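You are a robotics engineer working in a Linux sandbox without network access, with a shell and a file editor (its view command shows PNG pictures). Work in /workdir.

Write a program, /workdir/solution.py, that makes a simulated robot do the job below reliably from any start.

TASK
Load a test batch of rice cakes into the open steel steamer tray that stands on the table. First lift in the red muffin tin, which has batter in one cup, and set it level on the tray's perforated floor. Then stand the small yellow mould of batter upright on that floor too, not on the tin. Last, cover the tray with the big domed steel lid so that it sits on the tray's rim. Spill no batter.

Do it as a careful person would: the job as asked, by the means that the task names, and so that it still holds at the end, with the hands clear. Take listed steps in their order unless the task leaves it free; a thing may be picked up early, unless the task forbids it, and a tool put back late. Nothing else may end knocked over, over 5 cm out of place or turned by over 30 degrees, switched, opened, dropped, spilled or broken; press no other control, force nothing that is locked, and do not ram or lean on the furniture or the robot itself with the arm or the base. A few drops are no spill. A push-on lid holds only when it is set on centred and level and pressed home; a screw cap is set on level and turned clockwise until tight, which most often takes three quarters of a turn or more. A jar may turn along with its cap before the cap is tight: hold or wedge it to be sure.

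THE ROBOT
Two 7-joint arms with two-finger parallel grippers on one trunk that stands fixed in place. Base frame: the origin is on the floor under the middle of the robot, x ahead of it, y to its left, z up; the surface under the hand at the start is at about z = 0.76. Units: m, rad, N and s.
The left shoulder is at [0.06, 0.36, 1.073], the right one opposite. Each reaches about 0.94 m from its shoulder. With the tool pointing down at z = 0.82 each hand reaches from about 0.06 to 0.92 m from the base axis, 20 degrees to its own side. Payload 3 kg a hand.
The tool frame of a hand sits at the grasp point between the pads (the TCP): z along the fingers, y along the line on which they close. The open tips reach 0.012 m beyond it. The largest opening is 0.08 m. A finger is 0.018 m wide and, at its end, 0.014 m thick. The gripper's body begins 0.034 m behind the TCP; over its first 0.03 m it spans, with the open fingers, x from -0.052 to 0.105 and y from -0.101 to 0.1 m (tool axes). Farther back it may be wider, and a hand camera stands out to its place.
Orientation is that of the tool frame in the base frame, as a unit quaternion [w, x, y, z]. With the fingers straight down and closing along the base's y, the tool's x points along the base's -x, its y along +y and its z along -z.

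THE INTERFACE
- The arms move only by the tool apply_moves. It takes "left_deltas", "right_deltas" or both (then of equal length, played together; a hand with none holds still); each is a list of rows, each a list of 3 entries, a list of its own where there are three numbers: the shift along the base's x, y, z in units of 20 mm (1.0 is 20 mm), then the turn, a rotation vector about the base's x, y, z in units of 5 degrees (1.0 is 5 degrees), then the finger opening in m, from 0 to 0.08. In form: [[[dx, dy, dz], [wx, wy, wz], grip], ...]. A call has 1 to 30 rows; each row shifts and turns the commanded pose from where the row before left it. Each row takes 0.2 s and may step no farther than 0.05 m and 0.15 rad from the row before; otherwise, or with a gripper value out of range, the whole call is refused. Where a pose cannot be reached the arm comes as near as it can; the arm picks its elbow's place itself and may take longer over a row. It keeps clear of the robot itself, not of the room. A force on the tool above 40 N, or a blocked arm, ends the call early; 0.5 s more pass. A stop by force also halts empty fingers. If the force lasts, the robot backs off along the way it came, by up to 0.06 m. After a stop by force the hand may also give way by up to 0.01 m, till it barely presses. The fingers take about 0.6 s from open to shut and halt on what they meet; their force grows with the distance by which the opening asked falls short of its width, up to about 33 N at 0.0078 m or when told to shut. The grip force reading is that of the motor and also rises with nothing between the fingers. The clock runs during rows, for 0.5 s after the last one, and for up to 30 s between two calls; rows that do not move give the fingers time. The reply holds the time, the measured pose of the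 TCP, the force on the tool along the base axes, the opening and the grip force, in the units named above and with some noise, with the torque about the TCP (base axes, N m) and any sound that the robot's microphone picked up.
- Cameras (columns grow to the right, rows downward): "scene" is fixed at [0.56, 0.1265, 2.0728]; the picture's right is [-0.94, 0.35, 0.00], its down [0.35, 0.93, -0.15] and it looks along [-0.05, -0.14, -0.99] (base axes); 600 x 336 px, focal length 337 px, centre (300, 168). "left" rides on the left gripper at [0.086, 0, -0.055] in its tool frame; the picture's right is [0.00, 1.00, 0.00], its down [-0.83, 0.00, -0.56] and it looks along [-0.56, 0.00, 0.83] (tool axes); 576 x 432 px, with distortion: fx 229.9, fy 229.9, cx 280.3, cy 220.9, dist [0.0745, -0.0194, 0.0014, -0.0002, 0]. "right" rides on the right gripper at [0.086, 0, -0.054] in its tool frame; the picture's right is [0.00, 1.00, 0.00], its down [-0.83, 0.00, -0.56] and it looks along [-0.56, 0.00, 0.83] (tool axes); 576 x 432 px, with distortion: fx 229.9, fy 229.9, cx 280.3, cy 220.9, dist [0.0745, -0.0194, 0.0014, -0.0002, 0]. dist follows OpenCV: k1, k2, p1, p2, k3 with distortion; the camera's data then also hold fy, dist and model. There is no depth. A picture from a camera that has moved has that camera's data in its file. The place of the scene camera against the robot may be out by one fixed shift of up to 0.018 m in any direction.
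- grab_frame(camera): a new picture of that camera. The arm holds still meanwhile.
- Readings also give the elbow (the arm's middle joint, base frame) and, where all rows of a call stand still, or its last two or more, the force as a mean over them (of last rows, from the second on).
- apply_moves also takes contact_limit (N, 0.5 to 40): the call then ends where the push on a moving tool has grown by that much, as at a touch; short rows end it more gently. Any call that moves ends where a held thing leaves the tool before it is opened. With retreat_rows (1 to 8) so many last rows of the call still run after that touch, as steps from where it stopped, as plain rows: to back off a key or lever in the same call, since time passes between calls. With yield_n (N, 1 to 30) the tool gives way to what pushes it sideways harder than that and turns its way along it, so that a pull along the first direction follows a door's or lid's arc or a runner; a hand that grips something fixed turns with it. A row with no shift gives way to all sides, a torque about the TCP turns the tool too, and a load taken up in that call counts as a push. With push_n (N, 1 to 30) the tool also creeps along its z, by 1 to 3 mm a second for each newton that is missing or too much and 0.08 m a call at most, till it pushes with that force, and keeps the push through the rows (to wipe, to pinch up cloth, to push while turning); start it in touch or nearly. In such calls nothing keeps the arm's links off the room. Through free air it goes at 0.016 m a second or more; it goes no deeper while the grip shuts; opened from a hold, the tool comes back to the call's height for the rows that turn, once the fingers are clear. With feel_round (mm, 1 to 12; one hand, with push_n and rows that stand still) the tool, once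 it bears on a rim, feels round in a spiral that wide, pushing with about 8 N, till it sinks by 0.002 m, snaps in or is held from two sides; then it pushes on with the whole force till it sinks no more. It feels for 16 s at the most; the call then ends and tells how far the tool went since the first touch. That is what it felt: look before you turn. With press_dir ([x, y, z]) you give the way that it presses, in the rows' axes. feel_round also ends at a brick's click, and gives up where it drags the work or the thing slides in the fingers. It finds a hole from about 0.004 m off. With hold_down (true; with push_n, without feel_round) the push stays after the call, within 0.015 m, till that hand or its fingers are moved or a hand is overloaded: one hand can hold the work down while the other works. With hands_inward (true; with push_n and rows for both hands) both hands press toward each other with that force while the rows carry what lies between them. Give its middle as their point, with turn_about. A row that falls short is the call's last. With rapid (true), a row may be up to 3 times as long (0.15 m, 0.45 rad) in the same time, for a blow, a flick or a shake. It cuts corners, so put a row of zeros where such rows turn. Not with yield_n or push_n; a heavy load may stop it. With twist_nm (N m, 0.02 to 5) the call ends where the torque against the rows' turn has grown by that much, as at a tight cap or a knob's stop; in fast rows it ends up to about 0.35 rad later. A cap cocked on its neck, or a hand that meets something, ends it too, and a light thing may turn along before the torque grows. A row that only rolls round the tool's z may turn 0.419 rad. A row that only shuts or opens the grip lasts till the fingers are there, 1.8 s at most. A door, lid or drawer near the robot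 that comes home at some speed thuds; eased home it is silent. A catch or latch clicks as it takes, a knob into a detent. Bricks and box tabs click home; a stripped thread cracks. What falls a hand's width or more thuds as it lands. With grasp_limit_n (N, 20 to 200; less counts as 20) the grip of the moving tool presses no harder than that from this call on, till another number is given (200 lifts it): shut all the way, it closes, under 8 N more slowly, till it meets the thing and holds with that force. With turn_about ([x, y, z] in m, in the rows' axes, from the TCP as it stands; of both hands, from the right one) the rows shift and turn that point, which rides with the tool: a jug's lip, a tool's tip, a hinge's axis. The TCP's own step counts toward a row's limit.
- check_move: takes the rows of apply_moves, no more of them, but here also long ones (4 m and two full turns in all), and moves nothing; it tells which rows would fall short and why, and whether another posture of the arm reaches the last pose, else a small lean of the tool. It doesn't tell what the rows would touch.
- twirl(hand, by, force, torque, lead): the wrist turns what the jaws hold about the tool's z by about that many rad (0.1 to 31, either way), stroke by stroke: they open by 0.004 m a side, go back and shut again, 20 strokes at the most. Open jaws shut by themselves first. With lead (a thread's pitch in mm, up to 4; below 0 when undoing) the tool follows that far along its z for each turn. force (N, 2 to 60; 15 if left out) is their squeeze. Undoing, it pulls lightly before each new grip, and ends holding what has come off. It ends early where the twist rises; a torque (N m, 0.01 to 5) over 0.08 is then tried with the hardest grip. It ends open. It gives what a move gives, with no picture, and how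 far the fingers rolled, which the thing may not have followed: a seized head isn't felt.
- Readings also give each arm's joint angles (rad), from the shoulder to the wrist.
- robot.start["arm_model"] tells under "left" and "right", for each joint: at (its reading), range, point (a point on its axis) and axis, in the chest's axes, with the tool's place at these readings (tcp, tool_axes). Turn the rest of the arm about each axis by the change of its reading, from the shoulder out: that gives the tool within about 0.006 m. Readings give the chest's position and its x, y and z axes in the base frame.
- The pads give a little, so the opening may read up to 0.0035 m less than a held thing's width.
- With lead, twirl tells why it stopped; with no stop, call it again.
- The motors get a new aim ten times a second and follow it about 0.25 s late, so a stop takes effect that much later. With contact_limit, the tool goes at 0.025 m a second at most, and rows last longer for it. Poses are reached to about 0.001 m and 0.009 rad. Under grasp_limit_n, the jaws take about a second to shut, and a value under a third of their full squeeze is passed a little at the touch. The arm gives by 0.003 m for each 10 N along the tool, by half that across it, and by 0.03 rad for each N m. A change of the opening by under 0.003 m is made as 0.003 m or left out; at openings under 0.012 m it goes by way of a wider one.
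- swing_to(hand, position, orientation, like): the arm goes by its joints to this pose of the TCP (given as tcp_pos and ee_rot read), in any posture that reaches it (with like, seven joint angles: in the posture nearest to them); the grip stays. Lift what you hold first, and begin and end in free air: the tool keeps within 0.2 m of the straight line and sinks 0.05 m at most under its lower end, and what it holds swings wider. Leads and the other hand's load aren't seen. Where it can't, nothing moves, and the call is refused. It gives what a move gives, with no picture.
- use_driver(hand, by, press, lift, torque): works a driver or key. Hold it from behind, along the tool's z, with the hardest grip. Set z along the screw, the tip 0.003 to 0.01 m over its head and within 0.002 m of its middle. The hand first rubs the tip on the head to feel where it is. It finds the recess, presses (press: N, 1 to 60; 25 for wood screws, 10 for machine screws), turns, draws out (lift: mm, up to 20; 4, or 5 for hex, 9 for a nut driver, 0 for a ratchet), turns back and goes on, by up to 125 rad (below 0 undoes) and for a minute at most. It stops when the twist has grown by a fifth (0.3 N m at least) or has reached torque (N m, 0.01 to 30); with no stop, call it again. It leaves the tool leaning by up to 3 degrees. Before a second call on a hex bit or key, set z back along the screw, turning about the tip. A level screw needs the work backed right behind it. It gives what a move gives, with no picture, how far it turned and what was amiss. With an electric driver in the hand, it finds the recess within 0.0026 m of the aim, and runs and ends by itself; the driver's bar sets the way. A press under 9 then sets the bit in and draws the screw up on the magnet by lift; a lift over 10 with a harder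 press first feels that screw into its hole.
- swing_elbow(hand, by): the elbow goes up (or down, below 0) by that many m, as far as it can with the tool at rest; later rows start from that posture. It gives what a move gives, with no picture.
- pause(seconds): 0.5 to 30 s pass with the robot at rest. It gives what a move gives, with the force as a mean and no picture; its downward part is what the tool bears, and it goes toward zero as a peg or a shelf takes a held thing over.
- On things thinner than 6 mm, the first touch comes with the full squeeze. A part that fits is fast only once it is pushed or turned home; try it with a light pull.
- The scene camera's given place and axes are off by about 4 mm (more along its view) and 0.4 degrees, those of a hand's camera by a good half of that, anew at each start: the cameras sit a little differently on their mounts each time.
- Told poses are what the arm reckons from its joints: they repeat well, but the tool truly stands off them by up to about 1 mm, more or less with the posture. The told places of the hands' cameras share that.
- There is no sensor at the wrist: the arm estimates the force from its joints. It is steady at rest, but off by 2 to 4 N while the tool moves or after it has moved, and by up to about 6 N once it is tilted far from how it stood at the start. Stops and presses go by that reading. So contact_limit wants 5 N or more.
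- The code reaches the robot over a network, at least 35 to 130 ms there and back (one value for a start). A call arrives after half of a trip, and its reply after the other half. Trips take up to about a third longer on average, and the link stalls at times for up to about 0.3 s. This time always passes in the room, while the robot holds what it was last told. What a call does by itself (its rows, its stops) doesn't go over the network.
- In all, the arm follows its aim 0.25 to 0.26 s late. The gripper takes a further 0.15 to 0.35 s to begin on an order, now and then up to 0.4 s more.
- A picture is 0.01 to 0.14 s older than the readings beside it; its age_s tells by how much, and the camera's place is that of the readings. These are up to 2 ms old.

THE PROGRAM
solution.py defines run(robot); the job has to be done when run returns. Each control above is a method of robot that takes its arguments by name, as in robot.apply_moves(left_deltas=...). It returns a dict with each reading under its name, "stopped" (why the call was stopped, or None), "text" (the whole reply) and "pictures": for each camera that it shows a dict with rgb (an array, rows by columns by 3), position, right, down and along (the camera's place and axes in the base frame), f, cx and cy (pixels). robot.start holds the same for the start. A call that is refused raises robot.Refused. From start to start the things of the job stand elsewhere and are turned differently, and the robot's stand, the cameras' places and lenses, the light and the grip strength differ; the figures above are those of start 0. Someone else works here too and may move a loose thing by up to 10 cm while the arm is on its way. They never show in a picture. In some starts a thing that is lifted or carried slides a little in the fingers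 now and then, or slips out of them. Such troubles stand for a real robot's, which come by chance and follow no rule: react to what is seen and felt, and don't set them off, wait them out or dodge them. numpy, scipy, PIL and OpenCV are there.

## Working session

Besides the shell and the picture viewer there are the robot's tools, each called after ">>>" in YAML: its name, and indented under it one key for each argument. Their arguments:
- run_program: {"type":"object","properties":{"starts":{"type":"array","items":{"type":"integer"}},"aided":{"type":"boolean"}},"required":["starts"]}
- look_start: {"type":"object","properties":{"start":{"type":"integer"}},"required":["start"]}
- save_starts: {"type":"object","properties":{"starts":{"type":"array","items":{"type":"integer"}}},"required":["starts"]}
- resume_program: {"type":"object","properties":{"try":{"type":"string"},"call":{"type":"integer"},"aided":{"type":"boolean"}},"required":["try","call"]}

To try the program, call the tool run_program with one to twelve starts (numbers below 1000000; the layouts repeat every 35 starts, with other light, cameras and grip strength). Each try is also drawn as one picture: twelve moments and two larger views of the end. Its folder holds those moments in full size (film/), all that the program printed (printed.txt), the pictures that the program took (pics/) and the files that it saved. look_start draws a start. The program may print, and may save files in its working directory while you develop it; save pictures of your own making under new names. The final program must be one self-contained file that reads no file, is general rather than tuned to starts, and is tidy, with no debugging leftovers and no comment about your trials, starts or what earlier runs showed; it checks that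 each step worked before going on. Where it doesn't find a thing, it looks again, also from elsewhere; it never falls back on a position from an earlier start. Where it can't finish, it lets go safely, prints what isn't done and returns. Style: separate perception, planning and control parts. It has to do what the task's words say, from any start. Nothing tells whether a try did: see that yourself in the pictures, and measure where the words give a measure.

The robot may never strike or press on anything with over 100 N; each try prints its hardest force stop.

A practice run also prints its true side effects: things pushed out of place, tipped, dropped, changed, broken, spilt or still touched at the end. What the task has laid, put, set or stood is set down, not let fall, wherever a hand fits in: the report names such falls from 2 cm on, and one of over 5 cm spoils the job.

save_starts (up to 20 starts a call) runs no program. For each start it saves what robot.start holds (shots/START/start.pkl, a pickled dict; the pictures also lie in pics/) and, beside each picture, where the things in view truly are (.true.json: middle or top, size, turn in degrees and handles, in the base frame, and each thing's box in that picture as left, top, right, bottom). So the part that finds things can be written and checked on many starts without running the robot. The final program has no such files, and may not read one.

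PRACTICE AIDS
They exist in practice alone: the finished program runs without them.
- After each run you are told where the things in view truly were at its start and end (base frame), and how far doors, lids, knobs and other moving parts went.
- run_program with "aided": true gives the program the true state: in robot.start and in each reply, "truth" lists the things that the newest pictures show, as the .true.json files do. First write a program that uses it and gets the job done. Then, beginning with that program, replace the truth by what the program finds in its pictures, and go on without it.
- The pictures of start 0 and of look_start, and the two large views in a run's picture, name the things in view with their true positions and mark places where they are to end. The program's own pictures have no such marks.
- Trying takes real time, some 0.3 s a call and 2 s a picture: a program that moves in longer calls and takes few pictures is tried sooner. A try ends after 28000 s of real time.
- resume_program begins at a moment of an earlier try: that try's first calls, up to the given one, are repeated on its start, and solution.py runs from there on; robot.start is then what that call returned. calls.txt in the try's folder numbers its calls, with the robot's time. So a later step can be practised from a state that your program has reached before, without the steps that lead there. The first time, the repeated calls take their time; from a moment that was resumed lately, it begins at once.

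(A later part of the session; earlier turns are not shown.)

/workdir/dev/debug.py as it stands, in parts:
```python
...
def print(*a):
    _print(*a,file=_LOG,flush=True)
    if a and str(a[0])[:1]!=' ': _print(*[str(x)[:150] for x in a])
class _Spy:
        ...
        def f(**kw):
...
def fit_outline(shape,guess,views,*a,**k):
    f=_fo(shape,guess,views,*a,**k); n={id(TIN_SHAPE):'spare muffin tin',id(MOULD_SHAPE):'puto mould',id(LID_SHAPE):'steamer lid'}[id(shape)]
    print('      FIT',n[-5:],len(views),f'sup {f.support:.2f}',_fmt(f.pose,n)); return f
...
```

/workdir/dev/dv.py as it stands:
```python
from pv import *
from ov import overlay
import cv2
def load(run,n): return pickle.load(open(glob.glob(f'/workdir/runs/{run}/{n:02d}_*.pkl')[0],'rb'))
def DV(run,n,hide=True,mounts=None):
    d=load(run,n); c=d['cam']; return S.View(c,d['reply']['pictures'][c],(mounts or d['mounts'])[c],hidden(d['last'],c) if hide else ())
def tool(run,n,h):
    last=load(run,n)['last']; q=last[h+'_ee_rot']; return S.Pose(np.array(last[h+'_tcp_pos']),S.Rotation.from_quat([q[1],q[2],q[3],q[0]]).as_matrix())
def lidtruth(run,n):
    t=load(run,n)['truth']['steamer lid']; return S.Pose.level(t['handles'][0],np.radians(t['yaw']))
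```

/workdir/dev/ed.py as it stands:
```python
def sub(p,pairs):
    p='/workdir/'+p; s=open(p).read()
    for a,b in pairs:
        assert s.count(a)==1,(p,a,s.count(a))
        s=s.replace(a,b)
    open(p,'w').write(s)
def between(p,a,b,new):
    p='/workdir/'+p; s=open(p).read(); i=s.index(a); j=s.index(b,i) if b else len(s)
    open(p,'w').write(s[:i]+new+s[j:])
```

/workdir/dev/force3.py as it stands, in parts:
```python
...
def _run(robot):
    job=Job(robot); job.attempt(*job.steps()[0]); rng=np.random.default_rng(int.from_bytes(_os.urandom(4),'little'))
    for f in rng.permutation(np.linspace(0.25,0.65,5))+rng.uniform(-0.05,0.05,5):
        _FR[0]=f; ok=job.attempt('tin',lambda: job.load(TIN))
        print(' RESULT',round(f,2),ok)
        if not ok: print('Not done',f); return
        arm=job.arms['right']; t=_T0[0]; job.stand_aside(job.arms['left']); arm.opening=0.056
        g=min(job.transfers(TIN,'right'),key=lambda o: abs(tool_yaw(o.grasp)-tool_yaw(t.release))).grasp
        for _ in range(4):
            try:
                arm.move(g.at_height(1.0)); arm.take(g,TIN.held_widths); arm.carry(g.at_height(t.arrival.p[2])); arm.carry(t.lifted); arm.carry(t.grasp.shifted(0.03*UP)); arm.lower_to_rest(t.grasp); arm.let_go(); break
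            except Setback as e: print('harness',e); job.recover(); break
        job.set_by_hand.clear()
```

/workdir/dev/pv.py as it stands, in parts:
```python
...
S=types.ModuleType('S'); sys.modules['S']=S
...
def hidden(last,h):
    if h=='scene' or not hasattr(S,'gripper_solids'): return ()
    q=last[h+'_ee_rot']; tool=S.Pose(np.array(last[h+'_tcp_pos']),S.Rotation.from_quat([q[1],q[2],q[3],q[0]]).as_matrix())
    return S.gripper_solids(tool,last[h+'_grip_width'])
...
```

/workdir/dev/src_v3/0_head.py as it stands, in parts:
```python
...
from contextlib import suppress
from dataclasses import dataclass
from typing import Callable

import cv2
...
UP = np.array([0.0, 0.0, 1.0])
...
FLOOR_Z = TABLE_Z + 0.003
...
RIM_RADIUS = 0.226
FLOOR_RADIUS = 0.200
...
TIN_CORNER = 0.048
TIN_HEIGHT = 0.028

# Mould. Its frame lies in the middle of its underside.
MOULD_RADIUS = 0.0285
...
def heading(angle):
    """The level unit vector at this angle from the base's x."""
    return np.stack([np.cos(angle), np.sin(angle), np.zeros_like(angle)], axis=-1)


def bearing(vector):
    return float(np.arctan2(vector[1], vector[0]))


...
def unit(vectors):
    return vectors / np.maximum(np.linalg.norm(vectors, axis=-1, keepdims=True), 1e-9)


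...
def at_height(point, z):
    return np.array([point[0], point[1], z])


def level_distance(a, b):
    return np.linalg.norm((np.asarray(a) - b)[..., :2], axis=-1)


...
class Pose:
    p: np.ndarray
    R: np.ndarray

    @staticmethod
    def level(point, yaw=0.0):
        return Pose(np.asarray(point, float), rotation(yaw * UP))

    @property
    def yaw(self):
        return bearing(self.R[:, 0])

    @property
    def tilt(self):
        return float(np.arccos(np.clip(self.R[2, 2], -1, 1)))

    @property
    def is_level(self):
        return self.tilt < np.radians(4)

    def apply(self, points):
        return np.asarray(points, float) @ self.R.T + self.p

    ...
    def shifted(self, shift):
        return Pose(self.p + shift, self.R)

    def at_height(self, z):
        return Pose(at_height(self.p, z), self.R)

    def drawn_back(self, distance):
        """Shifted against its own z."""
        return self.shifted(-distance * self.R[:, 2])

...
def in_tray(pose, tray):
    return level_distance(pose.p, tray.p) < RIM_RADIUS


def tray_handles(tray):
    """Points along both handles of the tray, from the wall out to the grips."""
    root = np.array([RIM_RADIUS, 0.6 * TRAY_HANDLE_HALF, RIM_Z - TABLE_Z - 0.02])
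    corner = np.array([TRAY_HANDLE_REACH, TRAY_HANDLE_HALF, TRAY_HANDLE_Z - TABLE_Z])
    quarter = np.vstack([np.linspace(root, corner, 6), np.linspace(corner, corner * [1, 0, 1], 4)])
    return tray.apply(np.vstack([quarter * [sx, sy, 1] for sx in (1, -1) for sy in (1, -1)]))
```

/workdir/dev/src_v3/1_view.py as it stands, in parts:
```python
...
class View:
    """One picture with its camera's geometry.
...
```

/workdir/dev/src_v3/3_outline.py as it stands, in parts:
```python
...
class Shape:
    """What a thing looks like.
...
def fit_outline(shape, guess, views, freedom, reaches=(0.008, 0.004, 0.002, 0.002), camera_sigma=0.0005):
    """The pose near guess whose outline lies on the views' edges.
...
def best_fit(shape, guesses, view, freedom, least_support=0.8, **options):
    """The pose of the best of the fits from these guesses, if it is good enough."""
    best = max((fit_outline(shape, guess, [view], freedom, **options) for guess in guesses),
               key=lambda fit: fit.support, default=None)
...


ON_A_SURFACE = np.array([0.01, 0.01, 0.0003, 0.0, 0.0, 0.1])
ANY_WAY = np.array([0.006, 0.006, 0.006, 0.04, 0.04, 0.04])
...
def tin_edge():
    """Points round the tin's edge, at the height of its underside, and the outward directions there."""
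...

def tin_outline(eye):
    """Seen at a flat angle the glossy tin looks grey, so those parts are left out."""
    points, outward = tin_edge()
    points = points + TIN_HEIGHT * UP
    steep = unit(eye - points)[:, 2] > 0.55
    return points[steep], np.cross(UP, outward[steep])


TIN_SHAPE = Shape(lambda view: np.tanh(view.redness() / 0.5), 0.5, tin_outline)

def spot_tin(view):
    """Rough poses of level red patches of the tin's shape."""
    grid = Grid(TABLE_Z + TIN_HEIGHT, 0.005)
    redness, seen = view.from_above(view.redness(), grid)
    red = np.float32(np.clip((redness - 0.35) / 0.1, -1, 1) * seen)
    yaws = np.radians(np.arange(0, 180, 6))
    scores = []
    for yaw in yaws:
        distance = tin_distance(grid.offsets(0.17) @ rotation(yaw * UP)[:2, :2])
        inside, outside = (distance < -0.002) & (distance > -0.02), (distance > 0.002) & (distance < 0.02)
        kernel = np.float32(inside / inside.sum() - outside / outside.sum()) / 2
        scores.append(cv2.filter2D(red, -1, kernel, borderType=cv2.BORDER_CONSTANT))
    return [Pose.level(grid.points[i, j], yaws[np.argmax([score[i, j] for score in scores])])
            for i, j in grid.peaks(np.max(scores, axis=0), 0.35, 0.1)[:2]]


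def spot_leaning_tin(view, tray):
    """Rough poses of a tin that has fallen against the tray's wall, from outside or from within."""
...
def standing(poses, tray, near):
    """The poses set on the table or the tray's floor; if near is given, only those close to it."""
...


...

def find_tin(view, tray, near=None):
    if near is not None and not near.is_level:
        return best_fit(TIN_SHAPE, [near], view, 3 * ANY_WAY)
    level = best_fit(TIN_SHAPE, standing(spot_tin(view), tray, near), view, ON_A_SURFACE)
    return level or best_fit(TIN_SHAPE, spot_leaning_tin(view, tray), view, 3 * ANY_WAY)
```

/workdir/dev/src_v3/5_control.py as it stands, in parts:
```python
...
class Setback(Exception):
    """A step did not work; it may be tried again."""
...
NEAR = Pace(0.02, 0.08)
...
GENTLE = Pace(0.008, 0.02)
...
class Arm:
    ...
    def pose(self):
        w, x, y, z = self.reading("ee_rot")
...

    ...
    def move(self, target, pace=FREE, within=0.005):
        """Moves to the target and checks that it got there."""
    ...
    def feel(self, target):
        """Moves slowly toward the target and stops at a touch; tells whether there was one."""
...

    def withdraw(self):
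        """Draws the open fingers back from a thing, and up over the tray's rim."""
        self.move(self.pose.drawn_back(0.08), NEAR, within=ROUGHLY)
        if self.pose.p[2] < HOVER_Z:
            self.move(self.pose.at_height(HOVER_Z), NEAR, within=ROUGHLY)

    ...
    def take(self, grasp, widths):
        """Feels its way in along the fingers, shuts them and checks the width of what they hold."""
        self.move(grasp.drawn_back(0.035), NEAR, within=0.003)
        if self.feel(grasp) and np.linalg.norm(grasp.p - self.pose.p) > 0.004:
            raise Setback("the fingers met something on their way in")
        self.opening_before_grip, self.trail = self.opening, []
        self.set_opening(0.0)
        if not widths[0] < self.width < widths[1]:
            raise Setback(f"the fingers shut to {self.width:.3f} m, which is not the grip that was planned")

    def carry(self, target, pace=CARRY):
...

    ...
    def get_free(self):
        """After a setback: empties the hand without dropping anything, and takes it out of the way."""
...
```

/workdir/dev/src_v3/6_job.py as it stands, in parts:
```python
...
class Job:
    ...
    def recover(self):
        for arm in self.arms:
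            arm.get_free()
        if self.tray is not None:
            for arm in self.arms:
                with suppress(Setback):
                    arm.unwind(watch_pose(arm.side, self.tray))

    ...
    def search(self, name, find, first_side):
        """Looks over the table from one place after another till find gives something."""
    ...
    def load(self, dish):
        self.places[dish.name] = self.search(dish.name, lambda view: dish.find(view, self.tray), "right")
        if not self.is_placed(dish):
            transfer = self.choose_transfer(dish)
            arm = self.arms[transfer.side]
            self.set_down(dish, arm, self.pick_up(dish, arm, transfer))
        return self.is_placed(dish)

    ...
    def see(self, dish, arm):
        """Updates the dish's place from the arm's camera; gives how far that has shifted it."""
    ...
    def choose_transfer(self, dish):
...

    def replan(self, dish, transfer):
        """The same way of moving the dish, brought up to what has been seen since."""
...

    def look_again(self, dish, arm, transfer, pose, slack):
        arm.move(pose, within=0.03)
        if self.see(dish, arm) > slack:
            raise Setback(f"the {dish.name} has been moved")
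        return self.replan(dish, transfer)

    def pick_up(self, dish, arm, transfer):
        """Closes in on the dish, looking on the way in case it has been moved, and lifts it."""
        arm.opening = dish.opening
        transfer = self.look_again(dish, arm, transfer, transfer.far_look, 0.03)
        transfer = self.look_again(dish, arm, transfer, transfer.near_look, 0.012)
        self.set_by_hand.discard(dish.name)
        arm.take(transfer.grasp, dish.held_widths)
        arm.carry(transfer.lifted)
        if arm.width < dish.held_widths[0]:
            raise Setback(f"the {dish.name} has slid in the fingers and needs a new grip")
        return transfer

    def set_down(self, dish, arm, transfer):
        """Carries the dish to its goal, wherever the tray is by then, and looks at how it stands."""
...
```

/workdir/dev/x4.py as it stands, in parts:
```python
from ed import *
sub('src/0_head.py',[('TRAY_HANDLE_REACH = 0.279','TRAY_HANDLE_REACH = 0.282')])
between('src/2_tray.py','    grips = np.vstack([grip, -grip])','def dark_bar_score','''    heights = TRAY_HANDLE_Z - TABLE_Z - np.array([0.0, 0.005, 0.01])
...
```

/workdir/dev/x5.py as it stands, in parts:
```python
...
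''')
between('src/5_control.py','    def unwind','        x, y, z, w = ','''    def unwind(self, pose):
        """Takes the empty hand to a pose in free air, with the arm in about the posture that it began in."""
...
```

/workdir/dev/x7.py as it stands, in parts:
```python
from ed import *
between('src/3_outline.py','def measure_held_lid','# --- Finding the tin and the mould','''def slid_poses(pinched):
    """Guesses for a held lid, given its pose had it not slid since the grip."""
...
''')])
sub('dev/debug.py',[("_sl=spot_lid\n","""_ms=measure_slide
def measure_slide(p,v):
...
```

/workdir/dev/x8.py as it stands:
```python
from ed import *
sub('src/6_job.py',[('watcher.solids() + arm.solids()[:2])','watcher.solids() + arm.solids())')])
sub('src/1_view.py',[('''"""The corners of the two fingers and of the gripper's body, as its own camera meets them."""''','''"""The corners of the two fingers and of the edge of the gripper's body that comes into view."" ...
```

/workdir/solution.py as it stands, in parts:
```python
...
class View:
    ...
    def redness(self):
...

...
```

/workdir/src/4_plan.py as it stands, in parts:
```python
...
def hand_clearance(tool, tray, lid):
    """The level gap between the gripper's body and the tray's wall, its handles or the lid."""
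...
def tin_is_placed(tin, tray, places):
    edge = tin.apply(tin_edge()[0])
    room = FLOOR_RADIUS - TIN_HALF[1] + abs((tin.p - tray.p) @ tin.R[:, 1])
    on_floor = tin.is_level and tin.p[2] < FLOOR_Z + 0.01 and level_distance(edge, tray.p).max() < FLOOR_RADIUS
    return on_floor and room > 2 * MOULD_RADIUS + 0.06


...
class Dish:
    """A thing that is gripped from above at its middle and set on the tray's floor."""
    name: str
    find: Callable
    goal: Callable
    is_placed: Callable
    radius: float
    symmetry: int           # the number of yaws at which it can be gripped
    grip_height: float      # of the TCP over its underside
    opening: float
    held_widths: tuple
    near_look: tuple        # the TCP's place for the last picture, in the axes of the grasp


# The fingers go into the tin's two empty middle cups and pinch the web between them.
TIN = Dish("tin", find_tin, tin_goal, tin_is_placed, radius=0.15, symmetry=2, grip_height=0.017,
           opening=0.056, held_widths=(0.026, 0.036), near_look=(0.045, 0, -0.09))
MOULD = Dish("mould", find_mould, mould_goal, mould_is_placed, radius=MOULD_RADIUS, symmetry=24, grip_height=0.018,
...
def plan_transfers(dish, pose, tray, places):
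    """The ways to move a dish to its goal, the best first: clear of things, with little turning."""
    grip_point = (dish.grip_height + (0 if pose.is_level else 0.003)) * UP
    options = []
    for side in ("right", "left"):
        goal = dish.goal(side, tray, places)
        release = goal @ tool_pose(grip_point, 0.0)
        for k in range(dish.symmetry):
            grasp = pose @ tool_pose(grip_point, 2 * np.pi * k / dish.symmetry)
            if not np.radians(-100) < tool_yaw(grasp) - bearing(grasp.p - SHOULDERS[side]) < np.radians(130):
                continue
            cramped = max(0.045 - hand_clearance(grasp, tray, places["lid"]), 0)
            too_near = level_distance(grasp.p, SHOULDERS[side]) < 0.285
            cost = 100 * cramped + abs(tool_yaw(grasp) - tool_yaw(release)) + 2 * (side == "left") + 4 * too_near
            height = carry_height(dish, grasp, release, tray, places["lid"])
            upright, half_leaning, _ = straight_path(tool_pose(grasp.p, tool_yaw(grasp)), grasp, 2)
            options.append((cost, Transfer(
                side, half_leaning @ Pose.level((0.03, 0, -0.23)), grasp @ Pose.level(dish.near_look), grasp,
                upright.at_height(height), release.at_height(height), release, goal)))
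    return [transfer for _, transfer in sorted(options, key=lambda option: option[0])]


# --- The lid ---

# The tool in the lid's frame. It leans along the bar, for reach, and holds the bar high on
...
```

```bash
cd /workdir/dev && python - <<'E'
from ed import *
sub('src/0_head.py',[
("TIN_HEIGHT = 0.028\n","TIN_HEIGHT = 0.028\nTIN_MIDDLE_CUPS = np.array([[0.0, 0.041, 0.0], [0.0, -0.041, 0.0]])\n"),
("""    @property
    def is_level(self):
        return self.tilt < np.radians(4)

""",""),
("""def tray_handles(tray):""",'''def stands_flat(pose):
    """Level on the table or on the tray's floor."""
    return pose.tilt < np.radians(4) and pose.p[2] < FLOOR_Z + 0.01


def tray_handles(tray):'''),
])
between('src/3_outline.py',"def find_tin(view","# ---" if False else None,'''def crosses_wall(tin, tray):
    beyond = level_distance(tin.apply(tin_edge()[0]), tray.p) - FLOOR_RADIUS
    return beyond.min() < -0.02 and beyond.max() > 0.025


def find_tin(view, tray, near=None):
    """Next to the tray's shiny wall only a part of a flat tin's outline is clear."""
    if near is not None and not stands_flat(near):
        return best_fit(TIN_SHAPE, [near], view, 3 * ANY_WAY, 0.7)
    flat = [pose for pose in standing(spot_tin(view), tray, near) if not crosses_wall(pose, tray)]
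    return (best_fit(TIN_SHAPE, flat, view, ON_A_SURFACE, 0.55)
            or best_fit(TIN_SHAPE, spot_leaning_tin(view, tray), view, 3 * ANY_WAY, 0.85))


''')
E
tail -25 /workdir/src/3_outline.py; head -5 /workdir/src/4_plan.py
cat > /workdir/dev/y1.py <<'E'
from dv import *
import sys,os
from multiprocessing import Pool
def one(f):
    d=pickle.load(open(f,'rb')); t=d['truth'].get('spare muffin tin')
    if not t or d['tray'] is None or 'search' not in d['tag'] or 'survey' in d['tag']: return None
    c=d['cam']; v=S.View(c,d['reply']['pictures'][c],d['mounts'][c],hidden(d['last'],c)); tray=S.Pose(*d['tray'])
    p=S.find_tin(v,tray)
    key=(f.split('/')[-2],tuple(t['centre']),t['tilt'])
    if p is None: return key,c[0]+':-'
    e=np.linalg.norm(p.apply([0,0,0.016])-t['centre'])*1000
    return key,f"{c[0]}:{e:.0f}/{np.degrees(p.tilt)-t['tilt']:.0f}"
fs=sorted(sum((glob.glob(f'/workdir/runs/{a}*/*.pkl') for a in sys.argv[1:]),[]),key=lambda f:(f.split('/')[-2],int(f.split('/')[-1].split('_')[0])))
R={}
with Pool(os.cpu_count()) as P:
    for r in P.map(one,fs):
        if r: R.setdefault(r[0],[]).append(r[1])
for k,v in R.items(): print(k,' '.join(v[:10]))
E
cd /workdir/dev && nproc && time OMP_NUM_THREADS=1 python y1.py 031 032
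```

```text
def standing(poses, tray, near):
    """The poses set on the table or the tray's floor; if near is given, only those close to it."""
    return [pose.at_height(FLOOR_Z if in_tray(pose, tray) else TABLE_Z) for pose in poses
            if near is None or level_distance(pose.p, near.p) < 0.2]


def find_mould(view, tray, near=None):
    return best_fit(MOULD_SHAPE, standing(spot_mould(view), tray, near), view, ON_A_SURFACE, 0.65)


def crosses_wall(tin, tray):
    beyond = level_distance(tin.apply(tin_edge()[0]), tray.p) - FLOOR_RADIUS
    return beyond.min() < -0.02 and beyond.max() > 0.025


def find_tin(view, tray, near=None):
    """Next to the tray's shiny wall only a part of a flat tin's outline is clear."""
    if near is not None and not stands_flat(near):
        return best_fit(TIN_SHAPE, [near], view, 3 * ANY_WAY, 0.7)
    flat = [pose for pose in standing(spot_tin(view), tray, near) if not crosses_wall(pose, tray)]
    return (best_fit(TIN_SHAPE, flat, view, ON_A_SURFACE, 0.55)
            or best_fit(TIN_SHAPE, spot_leaning_tin(view, tray), view, 3 * ANY_WAY, 0.85))


# ----------------------------------------------------------------------------
# Planning
# ----------------------------------------------------------------------------

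SHOULDERS = {"left": np.array([0.06, 0.36, 1.073]), "right": np.array([0.06, -0.36, 1.073])}
2
('031_start2243', (0.56, -0.186, 0.852), 41) r:- l:- r:3/1 r:- l:- r:4/1 r:- l:- r:3/-0 r:-
('032_start22', (0.36, -0.28, 0.776), 0) r:1/0 r:1/0 r:1/0
('032_start22', (0.408, -0.249, 0.776), 0) r:1/0
('032_start22', (0.423, -0.205, 0.776), 0) r:1/0 r:1/0
('032_start22', (0.585, -0.187, 0.855), 44) r:- l:- r:- l:- r:- l:- r:- l:3/2
('032_start22', (0.36, -0.279, 0.776), 0) r:1/0
('032_start22', (0.541, -0.208, 0.898), 0) r:1/1 r:1/1 r:1/1 r:1/1 r:1/1 r:1/1 r:1/1
('032_start28', (0.41, -0.23, 0.776), 0) r:1/0
('032_start28', (0.536, -0.178, 0.852), 43) r:3/-0
('032_start28', (0.526, -0.143, 0.85), 40) r:3/-2
('032_start28', (0.672, -0.102, 0.852), 43) r:- l:- r:- l:- r:- l:- r:- l:- r:- l:-
('032_start3', (0.36, -0.28, 0.776), 0) r:1/0
('032_start3', (0.579, -0.192, 0.853), 43) r:- l:- r:- l:- r:- l:- r:- l:3/1
('032_start3', (0.361, -0.279, 0.776), 0) r:1/0
('032_start3', (0.413, -0.237, 0.776), 0) r:1/0
('032_start3', (0.36, -0.279, 0.776), 0) r:1/0
('032_start3', (0.535, -0.209, 0.898), 0) r:3/1 r:3/1 r:3/1 r:3/1 r:3/1 r:3/1 r:3/1
('032_start9', (0.36, -0.28, 0.776), 0) r:2/0
('032_start9', (0.576, -0.215, 0.852), 41) r:- l:- r:3/-1
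('032_start9', (0.361, -0.28, 0.776), 0) r:2/0
('032_start9', (0.652, -0.149, 0.779), 0) r:- l:- r:1/0 l:- r:- l:- r:- l:- r:- l:-
real	1m54.928s
user	3m33.134s
sys	0m2.721s
```

```bash
cd /workdir/dev && python - <<'E'
from ed import *
sub('src/3_outline.py',[("""    beyond = level_distance(tin.apply(tin_edge()[0]), tray.p) - FLOOR_RADIUS
    return beyond.min() < -0.02 and beyond.max() > 0.025
""","""    beyond = level_distance(tin.apply(tin_edge()[0]), tray.p) - RIM_RADIUS
    return beyond.min() < -0.025 and beyond.max() > 0.02
""")])
E
cat > y2.py <<'E'
from dv import *
import sys,os
from multiprocessing import Pool
def shape(th):
    def outline(eye):
        points, outward = S.tin_edge(); points = points + S.TIN_HEIGHT * S.UP
        steep = S.unit(eye - points)[:, 2] > th
        return points[steep], np.cross(S.UP, outward[steep])
    return S.Shape(S.TIN_SHAPE.cue,0.5,outline)
def one(f):
    d=pickle.load(open(f,'rb')); t=d['truth'].get('spare muffin tin')
    c=d['cam']; v=S.View(c,d['reply']['pictures'][c],d['mounts'][c],hidden(d['last'],c)); tray=S.Pose(*d['tray'])
    key=(f.split('/')[-2],tuple(t['centre']),t['tilt'])
    E=lambda p: f"{np.linalg.norm(p.apply([0,0,0.016])-t['centre'])*1000:.0f}/{np.degrees(p.tilt)-t['tilt']:.0f}"
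    s=f"{os.path.basename(f)[:2]}{c[0]} "
    for p in S.standing(S.spot_tin(v),tray,None):
        if not S.crosses_wall(p,tray):
            q=S.fit_outline(S.TIN_SHAPE,p,[v],S.ON_A_SURFACE); s+=f" flat {q.support:.2f} {E(q.pose)}"
    for p in S.spot_leaning_tin(v,tray):
        q=S.fit_outline(shape(0.2),p,[v],3*S.ANY_WAY); s+=f" rough {E(p)} -> {q.support:.2f} {E(q.pose)}"
    return key,s
fs=sorted(sum((glob.glob(f'/workdir/runs/{a}*/*search.pkl') for a in sys.argv[1:]),[]),key=lambda f:(f.split('/')[-2],int(f.split('/')[-1].split('_')[0])))
cnt={}; use=[]
for f in fs:
    d=pickle.load(open(f,'rb')); t=d['truth'].get('spare muffin tin')
    if 'survey' in d['tag'] or t['centre'][2]<0.777: continue
    k=(f.split('/')[-2],tuple(t['centre']),tuple(np.round(d['reply']['pictures'][d['cam']]['position'],1)))
    if k not in cnt: cnt[k]=1; use.append(f)
R={}
with Pool(2) as P:
    for r in P.map(one,use): R.setdefault(r[0],[]).append(r[1])
for k,v in R.items(): print(k); print('   '+'\n   '.join(v))
E
time OMP_NUM_THREADS=1 python y2.py 031 032
```

```text
('031_start2243', (0.56, -0.186, 0.852), 41)
   09r  rough 4/-2 -> 0.92 2/-1
   10l  rough 35/-16 -> 0.95 41/-5
   11r  rough 3/-1 -> 1.00 2/-0
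   19r  rough 3/-2 -> 0.91 3/-1
   25l  rough 36/-13 -> 0.85 42/-4
('032_start22', (0.585, -0.187, 0.855), 44)
   38r  flat 0.34 103/-44 rough 5/-1 -> 0.89 1/0
   39l  rough 36/-6 -> 0.94 32/-4
   40r  rough 4/-1 -> 0.91 4/-0
   41l 
   42r 
   43l 
   44r  rough 17/-2 -> 0.76 10/-1
   45l  flat 0.17 309/-44 rough 8/5 -> 1.00 3/2
('032_start22', (0.541, -0.208, 0.898), 0)
   55r  rough 18/8 -> 1.00 1/1
('032_start28', (0.536, -0.178, 0.852), 43)
   13r  rough 4/-1 -> 1.00 3/-0
('032_start28', (0.526, -0.143, 0.85), 40)
   18r  rough 5/-2 -> 1.00 3/-2
('032_start28', (0.672, -0.102, 0.852), 43)
   22r 
   23l  rough 147/-7 -> 0.51 145/-11
   32l  rough 84/18 -> 0.00 84/18
   33r 
   34l 
   35r 
   36l 
   37r  rough 33/-6 -> 0.77 51/-6
   38l  rough 59/-5 -> 0.96 46/-2
   47r  rough 44/-6 -> 0.80 49/-6
   48l  rough 166/-6 -> 0.83 100/15
   56l 
('032_start3', (0.579, -0.192, 0.853), 43)
   13r  rough 4/-1 -> 0.89 2/0
   14l  rough 50/-1 -> 0.98 68/-1
   15r  rough 6/-0 -> 0.92 5/-0
   16l 
   17r 
   18l 
   19r  rough 23/5 -> 0.75 26/2
   20l  flat 0.17 298/-43 rough 8/8 -> 1.00 3/1
('032_start3', (0.535, -0.209, 0.898), 0)
   40r  rough 15/5 -> 1.00 3/1
('032_start9', (0.576, -0.215, 0.852), 41)
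   13r  rough 10/-2 -> 0.92 2/-1
   14l  rough 61/-1 -> 0.80 59/0
   15r  rough 2/-1 -> 0.99 3/-1
('032_start9', (0.652, -0.149, 0.779), 0)
   25r  flat 0.67 0/0 rough 52/57 -> 0.00 52/57
   26l  rough 105/52 -> 0.48 64/48
   27r  flat 0.73 1/0 rough 90/76 -> 0.00 90/76
   28l 
   29r 
   30l  rough 144/27 -> 0.61 134/19
   31r  flat 0.60 3/0
   32l  flat 0.75 1/0 rough 44/4 -> 0.83 17/1
   37l  rough 85/58 -> 0.00 85/58
   41l 
   44r  flat 0.68 0/0 rough 28/35 -> 0.60 29/38
   48r  flat 0.74 60/0
   50r  flat 0.60 2/0
   67l  flat 0.71 2/0 rough 62/4 -> 0.80 28/2
   75r  flat 0.65 70/0
   86r  flat 0.69 70/0
real	0m49.684s
user	1m28.907s
sys	0m1.033s
```

```bash
cd /workdir/dev && python - <<'E'
from ed import *
sub('src/0_head.py',[("from dataclasses import dataclass\n","from dataclasses import dataclass\nfrom functools import partial\n"),
("TIN_MIDDLE_CUPS = np.array([[0.0, 0.041, 0.0], [0.0, -0.041, 0.0]])\n","TIN_MIDDLE_CUPS = ((0.0, 0.041, 0.0), (0.0, -0.041, 0.0))\n")])
between('src/3_outline.py',"def tin_outline(eye):","def spot_tin(view):",'''def tin_outline(eye, least_steepness):
    """The parts of the tin's edge that are seen steeply enough; at a flat angle its gloss can make it look grey."""
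    points, outward = tin_edge()
    points = points + TIN_HEIGHT * UP
    steep = unit(eye - points)[:, 2] > least_steepness
    return points[steep], np.cross(UP, outward[steep])


def tin_cue(view):
    return np.tanh(view.redness() / 0.5)


TIN_SHAPE = Shape(tin_cue, 0.5, partial(tin_outline, least_steepness=0.55))
LEANING_TIN_SHAPE = Shape(tin_cue, 0.5, partial(tin_outline, least_steepness=0.2))


''')
between('src/3_outline.py',"def find_tin(view","# ------------------------------------------------------------------" if False else None,'''def find_tin(view, tray, near=None):
    """The tin, flat or leaning. Beside the tray's shiny wall only a part of its outline is clear."""
    known_lean = [] if near is None or stands_flat(near) else [near]
    flat = [pose for pose in standing(spot_tin(view), tray, near) if not crosses_wall(pose, tray)]
    return (best_fit(LEANING_TIN_SHAPE, known_lean, view, 3 * ANY_WAY)
            or best_fit(TIN_SHAPE, flat, view, ON_A_SURFACE, 0.55)
            or best_fit(LEANING_TIN_SHAPE, spot_leaning_tin(view, tray), view, 3 * ANY_WAY))


''')
sub('src/4_plan.py',[
("""    on_floor = tin.is_level and tin.p[2] < FLOOR_Z + 0.01 and level_distance(edge, tray.p).max() < FLOOR_RADIUS
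    return on_floor and room > 2 * MOULD_RADIUS + 0.06
""","""    return stands_flat(tin) and level_distance(edge, tray.p).max() < FLOOR_RADIUS and room > 2 * MOULD_RADIUS + 0.06
"""),
("""    near_look: tuple        # the TCP's place for the last picture, in the axes of the grasp
""","""    near_look: tuple        # the TCP's place for the last picture, in the axes of the grasp
    hollows: tuple = ()     # empty ones, by which shut fingers can drag it
"""),
("held_widths=(0.026, 0.036), near_look=(0.045, 0, -0.09))","held_widths=(0.026, 0.036), near_look=(0.045, 0, -0.09), hollows=TIN_MIDDLE_CUPS)"),
('''    """The ways to move a dish to its goal, the best first: clear of things, with little turning."""
    grip_point = (dish.grip_height + (0 if pose.is_level else 0.003)) * UP
''','''    """The ways to move a dish to its goal, the best first: clear of things, with little turning.

    A dish that does not stand flat is measured less well and may hang askew, so it is given more room.
    """
    grip_margin, carry_margin = (0.0, 0.0) if stands_flat(pose) else (0.003, 0.03)
    grip_point = (dish.grip_height + grip_margin) * UP
'''),
("""tray, places["lid"])
            upright,""","""tray, places["lid"]) + carry_margin
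            upright,"""),
("""# --- The lid ---
""",'''def plan_drag(dish, pose, grasp, tray, lid):
    """Where the tray's wall leaves the hand no room for the grasp: the tool's way that drags the dish clear."""
    if not dish.hollows or not stands_flat(pose) or hand_clearance(grasp, tray, lid) > 0.012:
        return None
    away = heading(bearing(pose.p - tray.p) + np.pi * in_tray(pose, tray))
    start = Pose(at_height(max(pose.apply(dish.hollows), key=away.dot), grasp.p[2]), grasp.R)
    return start, start.shifted(0.05 * away)


# --- The lid ---
'''),
])
sub('src/5_control.py',[
('''    def withdraw(self):
''','''    def feel_into(self, pose):
        """Feels its way to the pose along the fingers."""
        self.move(pose.drawn_back(0.035), NEAR, within=0.003)
        if self.feel(pose) and np.linalg.norm(pose.p - self.pose.p) > 0.004:
            raise Setback("the fingers met something on their way in")

    def drag(self, start, end):
        """Dips the nearly shut fingers into a hollow and draws the thing along."""
        self.opening = 0.004
        self.move(start.drawn_back(0.13), NEAR)
        self.feel_into(start)
        self.move(end, GENTLE)
        self.withdraw()

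    def withdraw(self):
'''),
('''        """Feels its way in along the fingers, shuts them and checks the width of what they hold."""
        self.move(grasp.drawn_back(0.035), NEAR, within=0.003)
        if self.feel(grasp) and np.linalg.norm(grasp.p - self.pose.p) > 0.004:
            raise Setback("the fingers met something on their way in")
''','''        """Shuts the fingers at the grasp and checks the width of what they hold."""
        self.feel_into(grasp)
'''),
])
sub('src/6_job.py',[
("""        for arm in self.arms:
            arm.get_free()
""","""        for arm in sorted(self.arms, key=lambda arm: not arm.is_holding):
            arm.get_free()
"""),
("""            transfer = self.choose_transfer(dish)
            arm = self.arms[transfer.side]
            self.set_down(dish, arm, self.pick_up(dish, arm, transfer))
""","""            transfer = self.approach(dish)
            arm = self.arms[transfer.side]
            drag = plan_drag(dish, self.places[dish.name], transfer.grasp, self.tray, self.places["lid"])
            if drag:
                arm.drag(*drag)
            else:
                self.set_down(dish, arm, self.pick_up(dish, arm, transfer))
"""),
])
between('src/6_job.py',"    def look_again(self","        if arm.width < dish.held_widths[0]:",'''    def approach(self, dish):
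        """Brings a hand over the dish, with a new plan each time that it is seen to lie elsewhere."""
        for _ in range(3):
            transfer = self.choose_transfer(dish)
            arm = self.arms[transfer.side]
            arm.opening = dish.opening
            arm.move(transfer.far_look, within=0.03)
            if self.see(dish, arm) < 0.03:
                return self.replan(dish, transfer)
        raise Setback(f"the views of the {dish.name} do not agree")

    def pick_up(self, dish, arm, transfer):
        """Takes a last look from close by, grips the dish, draws it off what it rests on and lifts it."""
        arm.move(transfer.near_look, within=0.03)
        if self.see(dish, arm) > 0.012:
            raise Setback(f"the {dish.name} has been moved")
        transfer = self.replan(dish, transfer)
        self.set_by_hand.discard(dish.name)
        arm.take(transfer.grasp, dish.held_widths)
        arm.carry(transfer.grasp.drawn_back(0.04))
        arm.carry(transfer.lifted)
''')
sub('dev/debug.py',[("{id(TIN_SHAPE):'spare muffin tin',","{id(TIN_SHAPE):'spare muffin tin',id(LEANING_TIN_SHAPE):'spare muffin tin',")])
sub('dev/force3.py',[("rng.permutation(np.linspace(0.25,0.65,5))+rng.uniform(-0.05,0.05,5)","rng.permutation([0.3,0.38,0.45,0.53,0.64])+rng.uniform(-0.035,0.035,5)")])
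E
cd /workdir && grep -n "is_level" src/*.py; cat src/[0-9]*.py dev/debug.py dev/force3.py > solution.py && python -m py_compile solution.py && rm -rf __pycache__; awk 'length > 120' src/*.py
```

```text
(no output)
```

>>> run_program:
  starts: [3,22,28,9]
  aided: true

```text
start 3: the program ran to its end; ended at 402 s after 254 calls; force stops 0; side effects: tin spare was dropped, not set down; spare muffin tin was let fall 8 cm into its place; picture: runs/033_start3/film.png
truly, at the start (base frame, m): spare muffin tin middle [0.36, -0.28, 0.776], turned 0.0 degrees; upper steamer tray top [0.72, -0.1, 0.763], turned -70.0 degrees; puto mould middle [0.321, -0.06, 0.775], turned 157.0 degrees; steamer lid middle [0.47, 0.3, 0.874], turned -90.0 degrees; rim of the upper steamer tray top [0.72, -0.1, 0.866], turned -78.0 degrees
truly, at the end (base frame, m): spare muffin tin middle [0.658, -0.146, 0.779], turned 127.0 degrees; upper steamer tray top [0.723, -0.098, 0.763], turned -70.0 degrees; puto mould middle [0.321, -0.06, 0.775], turned 157.0 degrees; steamer lid middle [0.47, 0.3, 0.874], turned -90.0 degrees; rim of the upper steamer tray top [0.723, -0.098, 0.866], turned -78.0 degrees; anthurium leaf middle [0.912, -0.453, 1.012], turned to 0.1 degrees (shut -25.0, open 35.0); anthurium flower middle [0.976, -0.507, 1.108], turned to 0.0 degrees (shut -25.0, open 35.0); part-topped muffin tin middle [0.64, -0.552, 0.776], turned 127.0 degrees
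truly, parts that move: anthurium leaf turns from -25 (shut) to 35 (open) degrees: 0.1 at the start, 0.1 to 0.1 on the way, 0.1 at the end; anthurium leaf turns from -25 (shut) to 35 (open) degrees: 0 at the start, 0 to 0 on the way, 0 at the end; anthurium leaf turns from -25 (shut) to 35 (open) degrees: 0 at the start, 0 to 0 on the way, 0 at the end; anthurium flower turns from -25 (shut) to 35 (open) degrees: -0 at the start, -0 to -0 on the way, -0 at the end; anthurium leaf turns from -25 (shut) to 35 (open) degrees: 0.1 at the start, 0.1 to 0.1 on the way, 0.1 at the end; anthurium leaf turns from -25 (shut) to 35 (open) degrees: 0.1 at the start, 0.1 to 0.1 on the way, 0.1 at the end; anthurium flower turns from -25 (shut) to 35 (open) degrees: 0 at the start, 0 to 0 on the way, 0 at the end; anthurium leaf turns from -25 (shut) to 35 (open) degrees: 0.1 at the start, 0.1 to 0.1 on the way, 0.1 at the end
While tin: forced drop at 0.44.
While tin: forced drop at 0.55.
While tin: forced drop at 0.67.
While tin: the tin is not where it was expected.
While tin: the tin is not where it was expected.
While tin: the tin is not where it was expected.
While tin: the tin is not where it was expected.
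While tin: the tin is not where it was expected.
While tin: the tin is not where it was expected.
While tin: the tin is not where it was expected.
Not done 0.6661977343146721

start 22: the program ran to its end; ended at 610 s after 339 calls; force stops 0; side effects: none; picture: runs/033_start22/film.png
truly, at the start (base frame, m): spare muffin tin middle [0.36, -0.28, 0.776], turned 0.0 degrees; upper steamer tray top [0.72, -0.1, 0.763], turned -70.0 degrees; puto mould middle [0.316, -0.035, 0.775], turned 176.0 degrees; steamer lid middle [0.47, 0.3, 0.874], turned -90.0 degrees; rim of the upper steamer tray top [0.72, -0.1, 0.866], turned -78.0 degrees; upper steamer tray middle [0.72, -0.1, 0.85], turned -70.0 degrees
truly, at the end (base frame, m): spare muffin tin middle [0.36, -0.279, 0.776], turned 0.0 degrees; upper steamer tray top [0.735, -0.088, 0.763], turned -71.0 degrees; puto mould middle [0.316, -0.035, 0.775], turned 176.0 degrees; steamer lid middle [0.47, 0.3, 0.874], turned -90.0 degrees; rim of the upper steamer tray top [0.735, -0.088, 0.866], turned -79.0 degrees
truly, parts that move: anthurium leaf turns from -25 (shut) to 35 (open) degrees: 0 at the start, 0 to 0.1 on the way, 0.1 at the end; anthurium leaf turns from -25 (shut) to 35 (open) degrees: 0.1 at the start, 0.1 to 0.1 on the way, 0.1 at the end; anthurium leaf turns from -25 (shut) to 35 (open) degrees: 0 at the start, 0 to 0 on the way, 0 at the end; anthurium leaf turns from -25 (shut) to 35 (open) degrees: 0 at the start, 0 to 0 on the way, 0 at the end; anthurium flower turns from -25 (shut) to 35 (open) degrees: -0 at the start, -0 to -0 on the way, -0 at the end; anthurium leaf turns from -25 (shut) to 35 (open) degrees: 0.1 at the start, 0.1 to 0.1 on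 the way, 0.1 at the end; anthurium leaf turns from -25 (shut) to 35 (open) degrees: 0.1 at the start, 0.1 to 0.1 on the way, 0.1 at the end; anthurium flower turns from -25 (shut) to 35 (open) degrees: 0 at the start, 0 to 0 on the way, 0 at the end
While tin: forced drop at 0.50.
While watching: MOVED [0.7148, -0.1024, 0.76] yaw 109.7 tilt 0.00 up [0.0, 0.0] ERR [-0.2, -0.4, -0.0]
While tin: forced drop at 0.29.
While tin: forced drop at 0.62.
While tin: forced drop at 0.45.
While watching: MOVED [0.7198, -0.098, 0.76] yaw 109.3 tilt 0.00 up [0.0, 0.0] ERR [-0.2, 0.0, -0.0]
While tin: forced drop at 0.40.
While watching: MOVED [0.7343, -0.089, 0.76] yaw 109.2 tilt 0.00 up [0.0, 0.0] ERR [-0.7, -1.0, -0.0]

start 28: the program ran to its end; ended at 723 s after 432 calls; force stops 0; side effects: tin spare tipped; tin spare was dropped, not set down; spare muffin tin was let fall 8 cm into its place; picture: runs/033_start28/film.png
truly, at the start (base frame, m): spare muffin tin middle [0.41, -0.23, 0.776], turned 0.0 degrees; upper steamer tray top [0.77, -0.05, 0.763], turned -70.0 degrees; puto mould middle [0.341, 0.019, 0.775], turned -92.0 degrees; steamer lid middle [0.52, 0.35, 0.874], turned -90.0 degrees; rim of the upper steamer tray top [0.77, -0.05, 0.866], turned -78.0 degrees; anthurium leaf middle [0.962, -0.404, 1.012], turned to 0.1 degrees (shut -25.0, open 35.0); upper steamer tray middle [0.77, -0.05, 0.85], turned -70.0 degrees; part-topped muffin tin middle [0.69, -0.502, 0.776], turned 127.0 degrees; anthurium flower middle [1.026, -0.457, 1.108], turned to 0.0 degrees (shut -25.0, open 35.0)
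truly, at the end (base frame, m): spare muffin tin middle [0.64, -0.129, 0.855], turned 131.0 degrees; upper steamer tray top [0.78, -0.043, 0.763], turned -70.0 degrees; puto mould middle [0.341, 0.019, 0.775], turned -92.0 degrees; steamer lid middle [0.52, 0.35, 0.874], turned -90.0 degrees; rim of the upper steamer tray top [0.78, -0.043, 0.866], turned -78.0 degrees; anthurium leaf middle [0.962, -0.404, 1.012], turned to 0.1 degrees (shut -25.0, open 35.0); anthurium flower middle [1.026, -0.457, 1.108], turned to 0.0 degrees (shut -25.0, open 35.0); anthurium flower middle [1.085, -0.328, 1.143], turned to -0.0 degrees (shut -25.0, open 35.0); anthurium leaf middle [0.99, -0.473, 0.93], turned to 0.1 degrees (shut -25.0, open 35.0); part-topped muffin tin middle [0.69, -0.502, 0.776], turned 127.0 degrees
truly, parts that move: anthurium leaf turns from -25 (shut) to 35 (open) degrees: 0.1 at the start, 0 to 0.1 on the way, 0.1 at the end; anthurium flower turns from -25 (shut) to 35 (open) degrees: 0 at the start, 0 to 0 on the way, -0 at the end; anthurium leaf turns from -25 (shut) to 35 (open) degrees: 0.1 at the start, 0.1 to 0.1 on the way, 0.1 at the end; anthurium leaf turns from -25 (shut) to 35 (open) degrees: 0 at the start, 0 to 0 on the way, 0 at the end; anthurium leaf turns from -25 (shut) to 35 (open) degrees: 0 at the start, 0 to 0 on the way, 0 at the end; anthurium flower turns from -25 (shut) to 35 (open) degrees: -0 at the start, -0 to -0 on the way, -0 at the end; anthurium leaf turns from -25 (shut) to 35 (open) degrees: 0.1 at the start, 0.1 to 0.1 on the way, 0.1 at the end; anthurium leaf turns from -25 (shut) to 35 (open) degrees: 0.1 at the start, 0.1 to 0.1 on the way, 0.1 at the end
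While tin: forced drop at 0.66.
While tin: the tin is not where it was expected.
While tin: forced drop at 0.36.
While tin: it slipped out of the fingers.
While tin: the tin is not where it was expected.
While tin: forced drop at 0.43.
While watching: MOVED [0.7757, -0.0468, 0.76] yaw 109.7 tilt 0.00 up [0.0, 0.0] ERR [-0.3, -0.8, -0.0]
While tin: forced drop at 0.54.
While tin: the tin has slid in the fingers and needs a new grip.
While watching: MOVED [0.7809, -0.0434, 0.76] yaw 109.7 tilt 0.00 up [0.0, 0.0] ERR [0.9, -0.4, -0.0]
While tin: the tin or its place in the tray is out of reach.
While tin: the tin is nowhere to be seen.
While tin: the tin or its place in the tray is out of reach.
While tin: the right arm fell short.
While tin: the tin is nowhere to be seen.
While tin: the tin or its place in the tray is out of reach.
Not done 0.5436023979493144

start 9: the program ran to its end; ended at 678 s after 391 calls; force stops 0; side effects: none; picture: runs/033_start9/film.png
truly, at the start (base frame, m): spare muffin tin middle [0.36, -0.28, 0.776], turned 0.0 degrees; upper steamer tray top [0.72, -0.1, 0.763], turned -70.0 degrees; puto mould middle [0.343, -0.001, 0.775], turned -8.0 degrees; steamer lid middle [0.47, 0.3, 0.874], turned -90.0 degrees; rim of the upper steamer tray top [0.72, -0.1, 0.866], turned -78.0 degrees; anthurium leaf middle [0.912, -0.453, 1.012], turned to 0.1 degrees (shut -25.0, open 35.0)
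truly, at the end (base frame, m): spare muffin tin middle [0.36, -0.281, 0.776], turned 0.0 degrees; upper steamer tray top [0.759, -0.083, 0.763], turned -66.0 degrees; puto mould middle [0.343, -0.001, 0.775], turned -8.0 degrees; steamer lid middle [0.47, 0.3, 0.874], turned -90.0 degrees; rim of the upper steamer tray top [0.759, -0.083, 0.866], turned -74.0 degrees
truly, parts that move: anthurium leaf turns from -25 (shut) to 35 (open) degrees: 0.1 at the start, 0.1 to 0.1 on the way, 0.1 at the end; anthurium leaf turns from -25 (shut) to 35 (open) degrees: 0.1 at the start, 0.1 to 0.1 on the way, 0.1 at the end; anthurium leaf turns from -25 (shut) to 35 (open) degrees: 0 at the start, 0 to 0 on the way, 0 at the end; anthurium leaf turns from -25 (shut) to 35 (open) degrees: 0 at the start, 0 to 0 on the way, 0 at the end; anthurium flower turns from -25 (shut) to 35 (open) degrees: -0 at the start, -0 to -0 on the way, -0 at the end; anthurium leaf turns from -25 (shut) to 35 (open) degrees: 0.1 at the start, 0.1 to 0.1 on the way, 0.1 at the end; anthurium leaf turns from -25 (shut) to 35 (open) degrees: 0.1 at the start, 0.1 to 0.1 on the way, 0.1 at the end; anthurium flower turns from -25 (shut) to 35 (open) degrees: 0 at the start, 0 to 0 on the way, 0 at the end
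While tin: forced drop at 0.41.
While watching: MOVED [0.7421, -0.0929, 0.76] yaw 112.3 tilt 0.00 up [0.0, 0.0] ERR [0.1, -1.9, -0.0]
While tin: it slipped out of the fingers.
While tin: forced drop at 0.44.
While watching: MOVED [0.7602, -0.0841, 0.76] yaw 113.8 tilt 0.00 up [0.0, 0.0] ERR [-0.8, -2.1, -0.0]
While tin: forced drop at 0.55.
While tin: it slipped out of the fingers.
While tin: forced drop at 0.64.
While tin: forced drop at 0.28.
```

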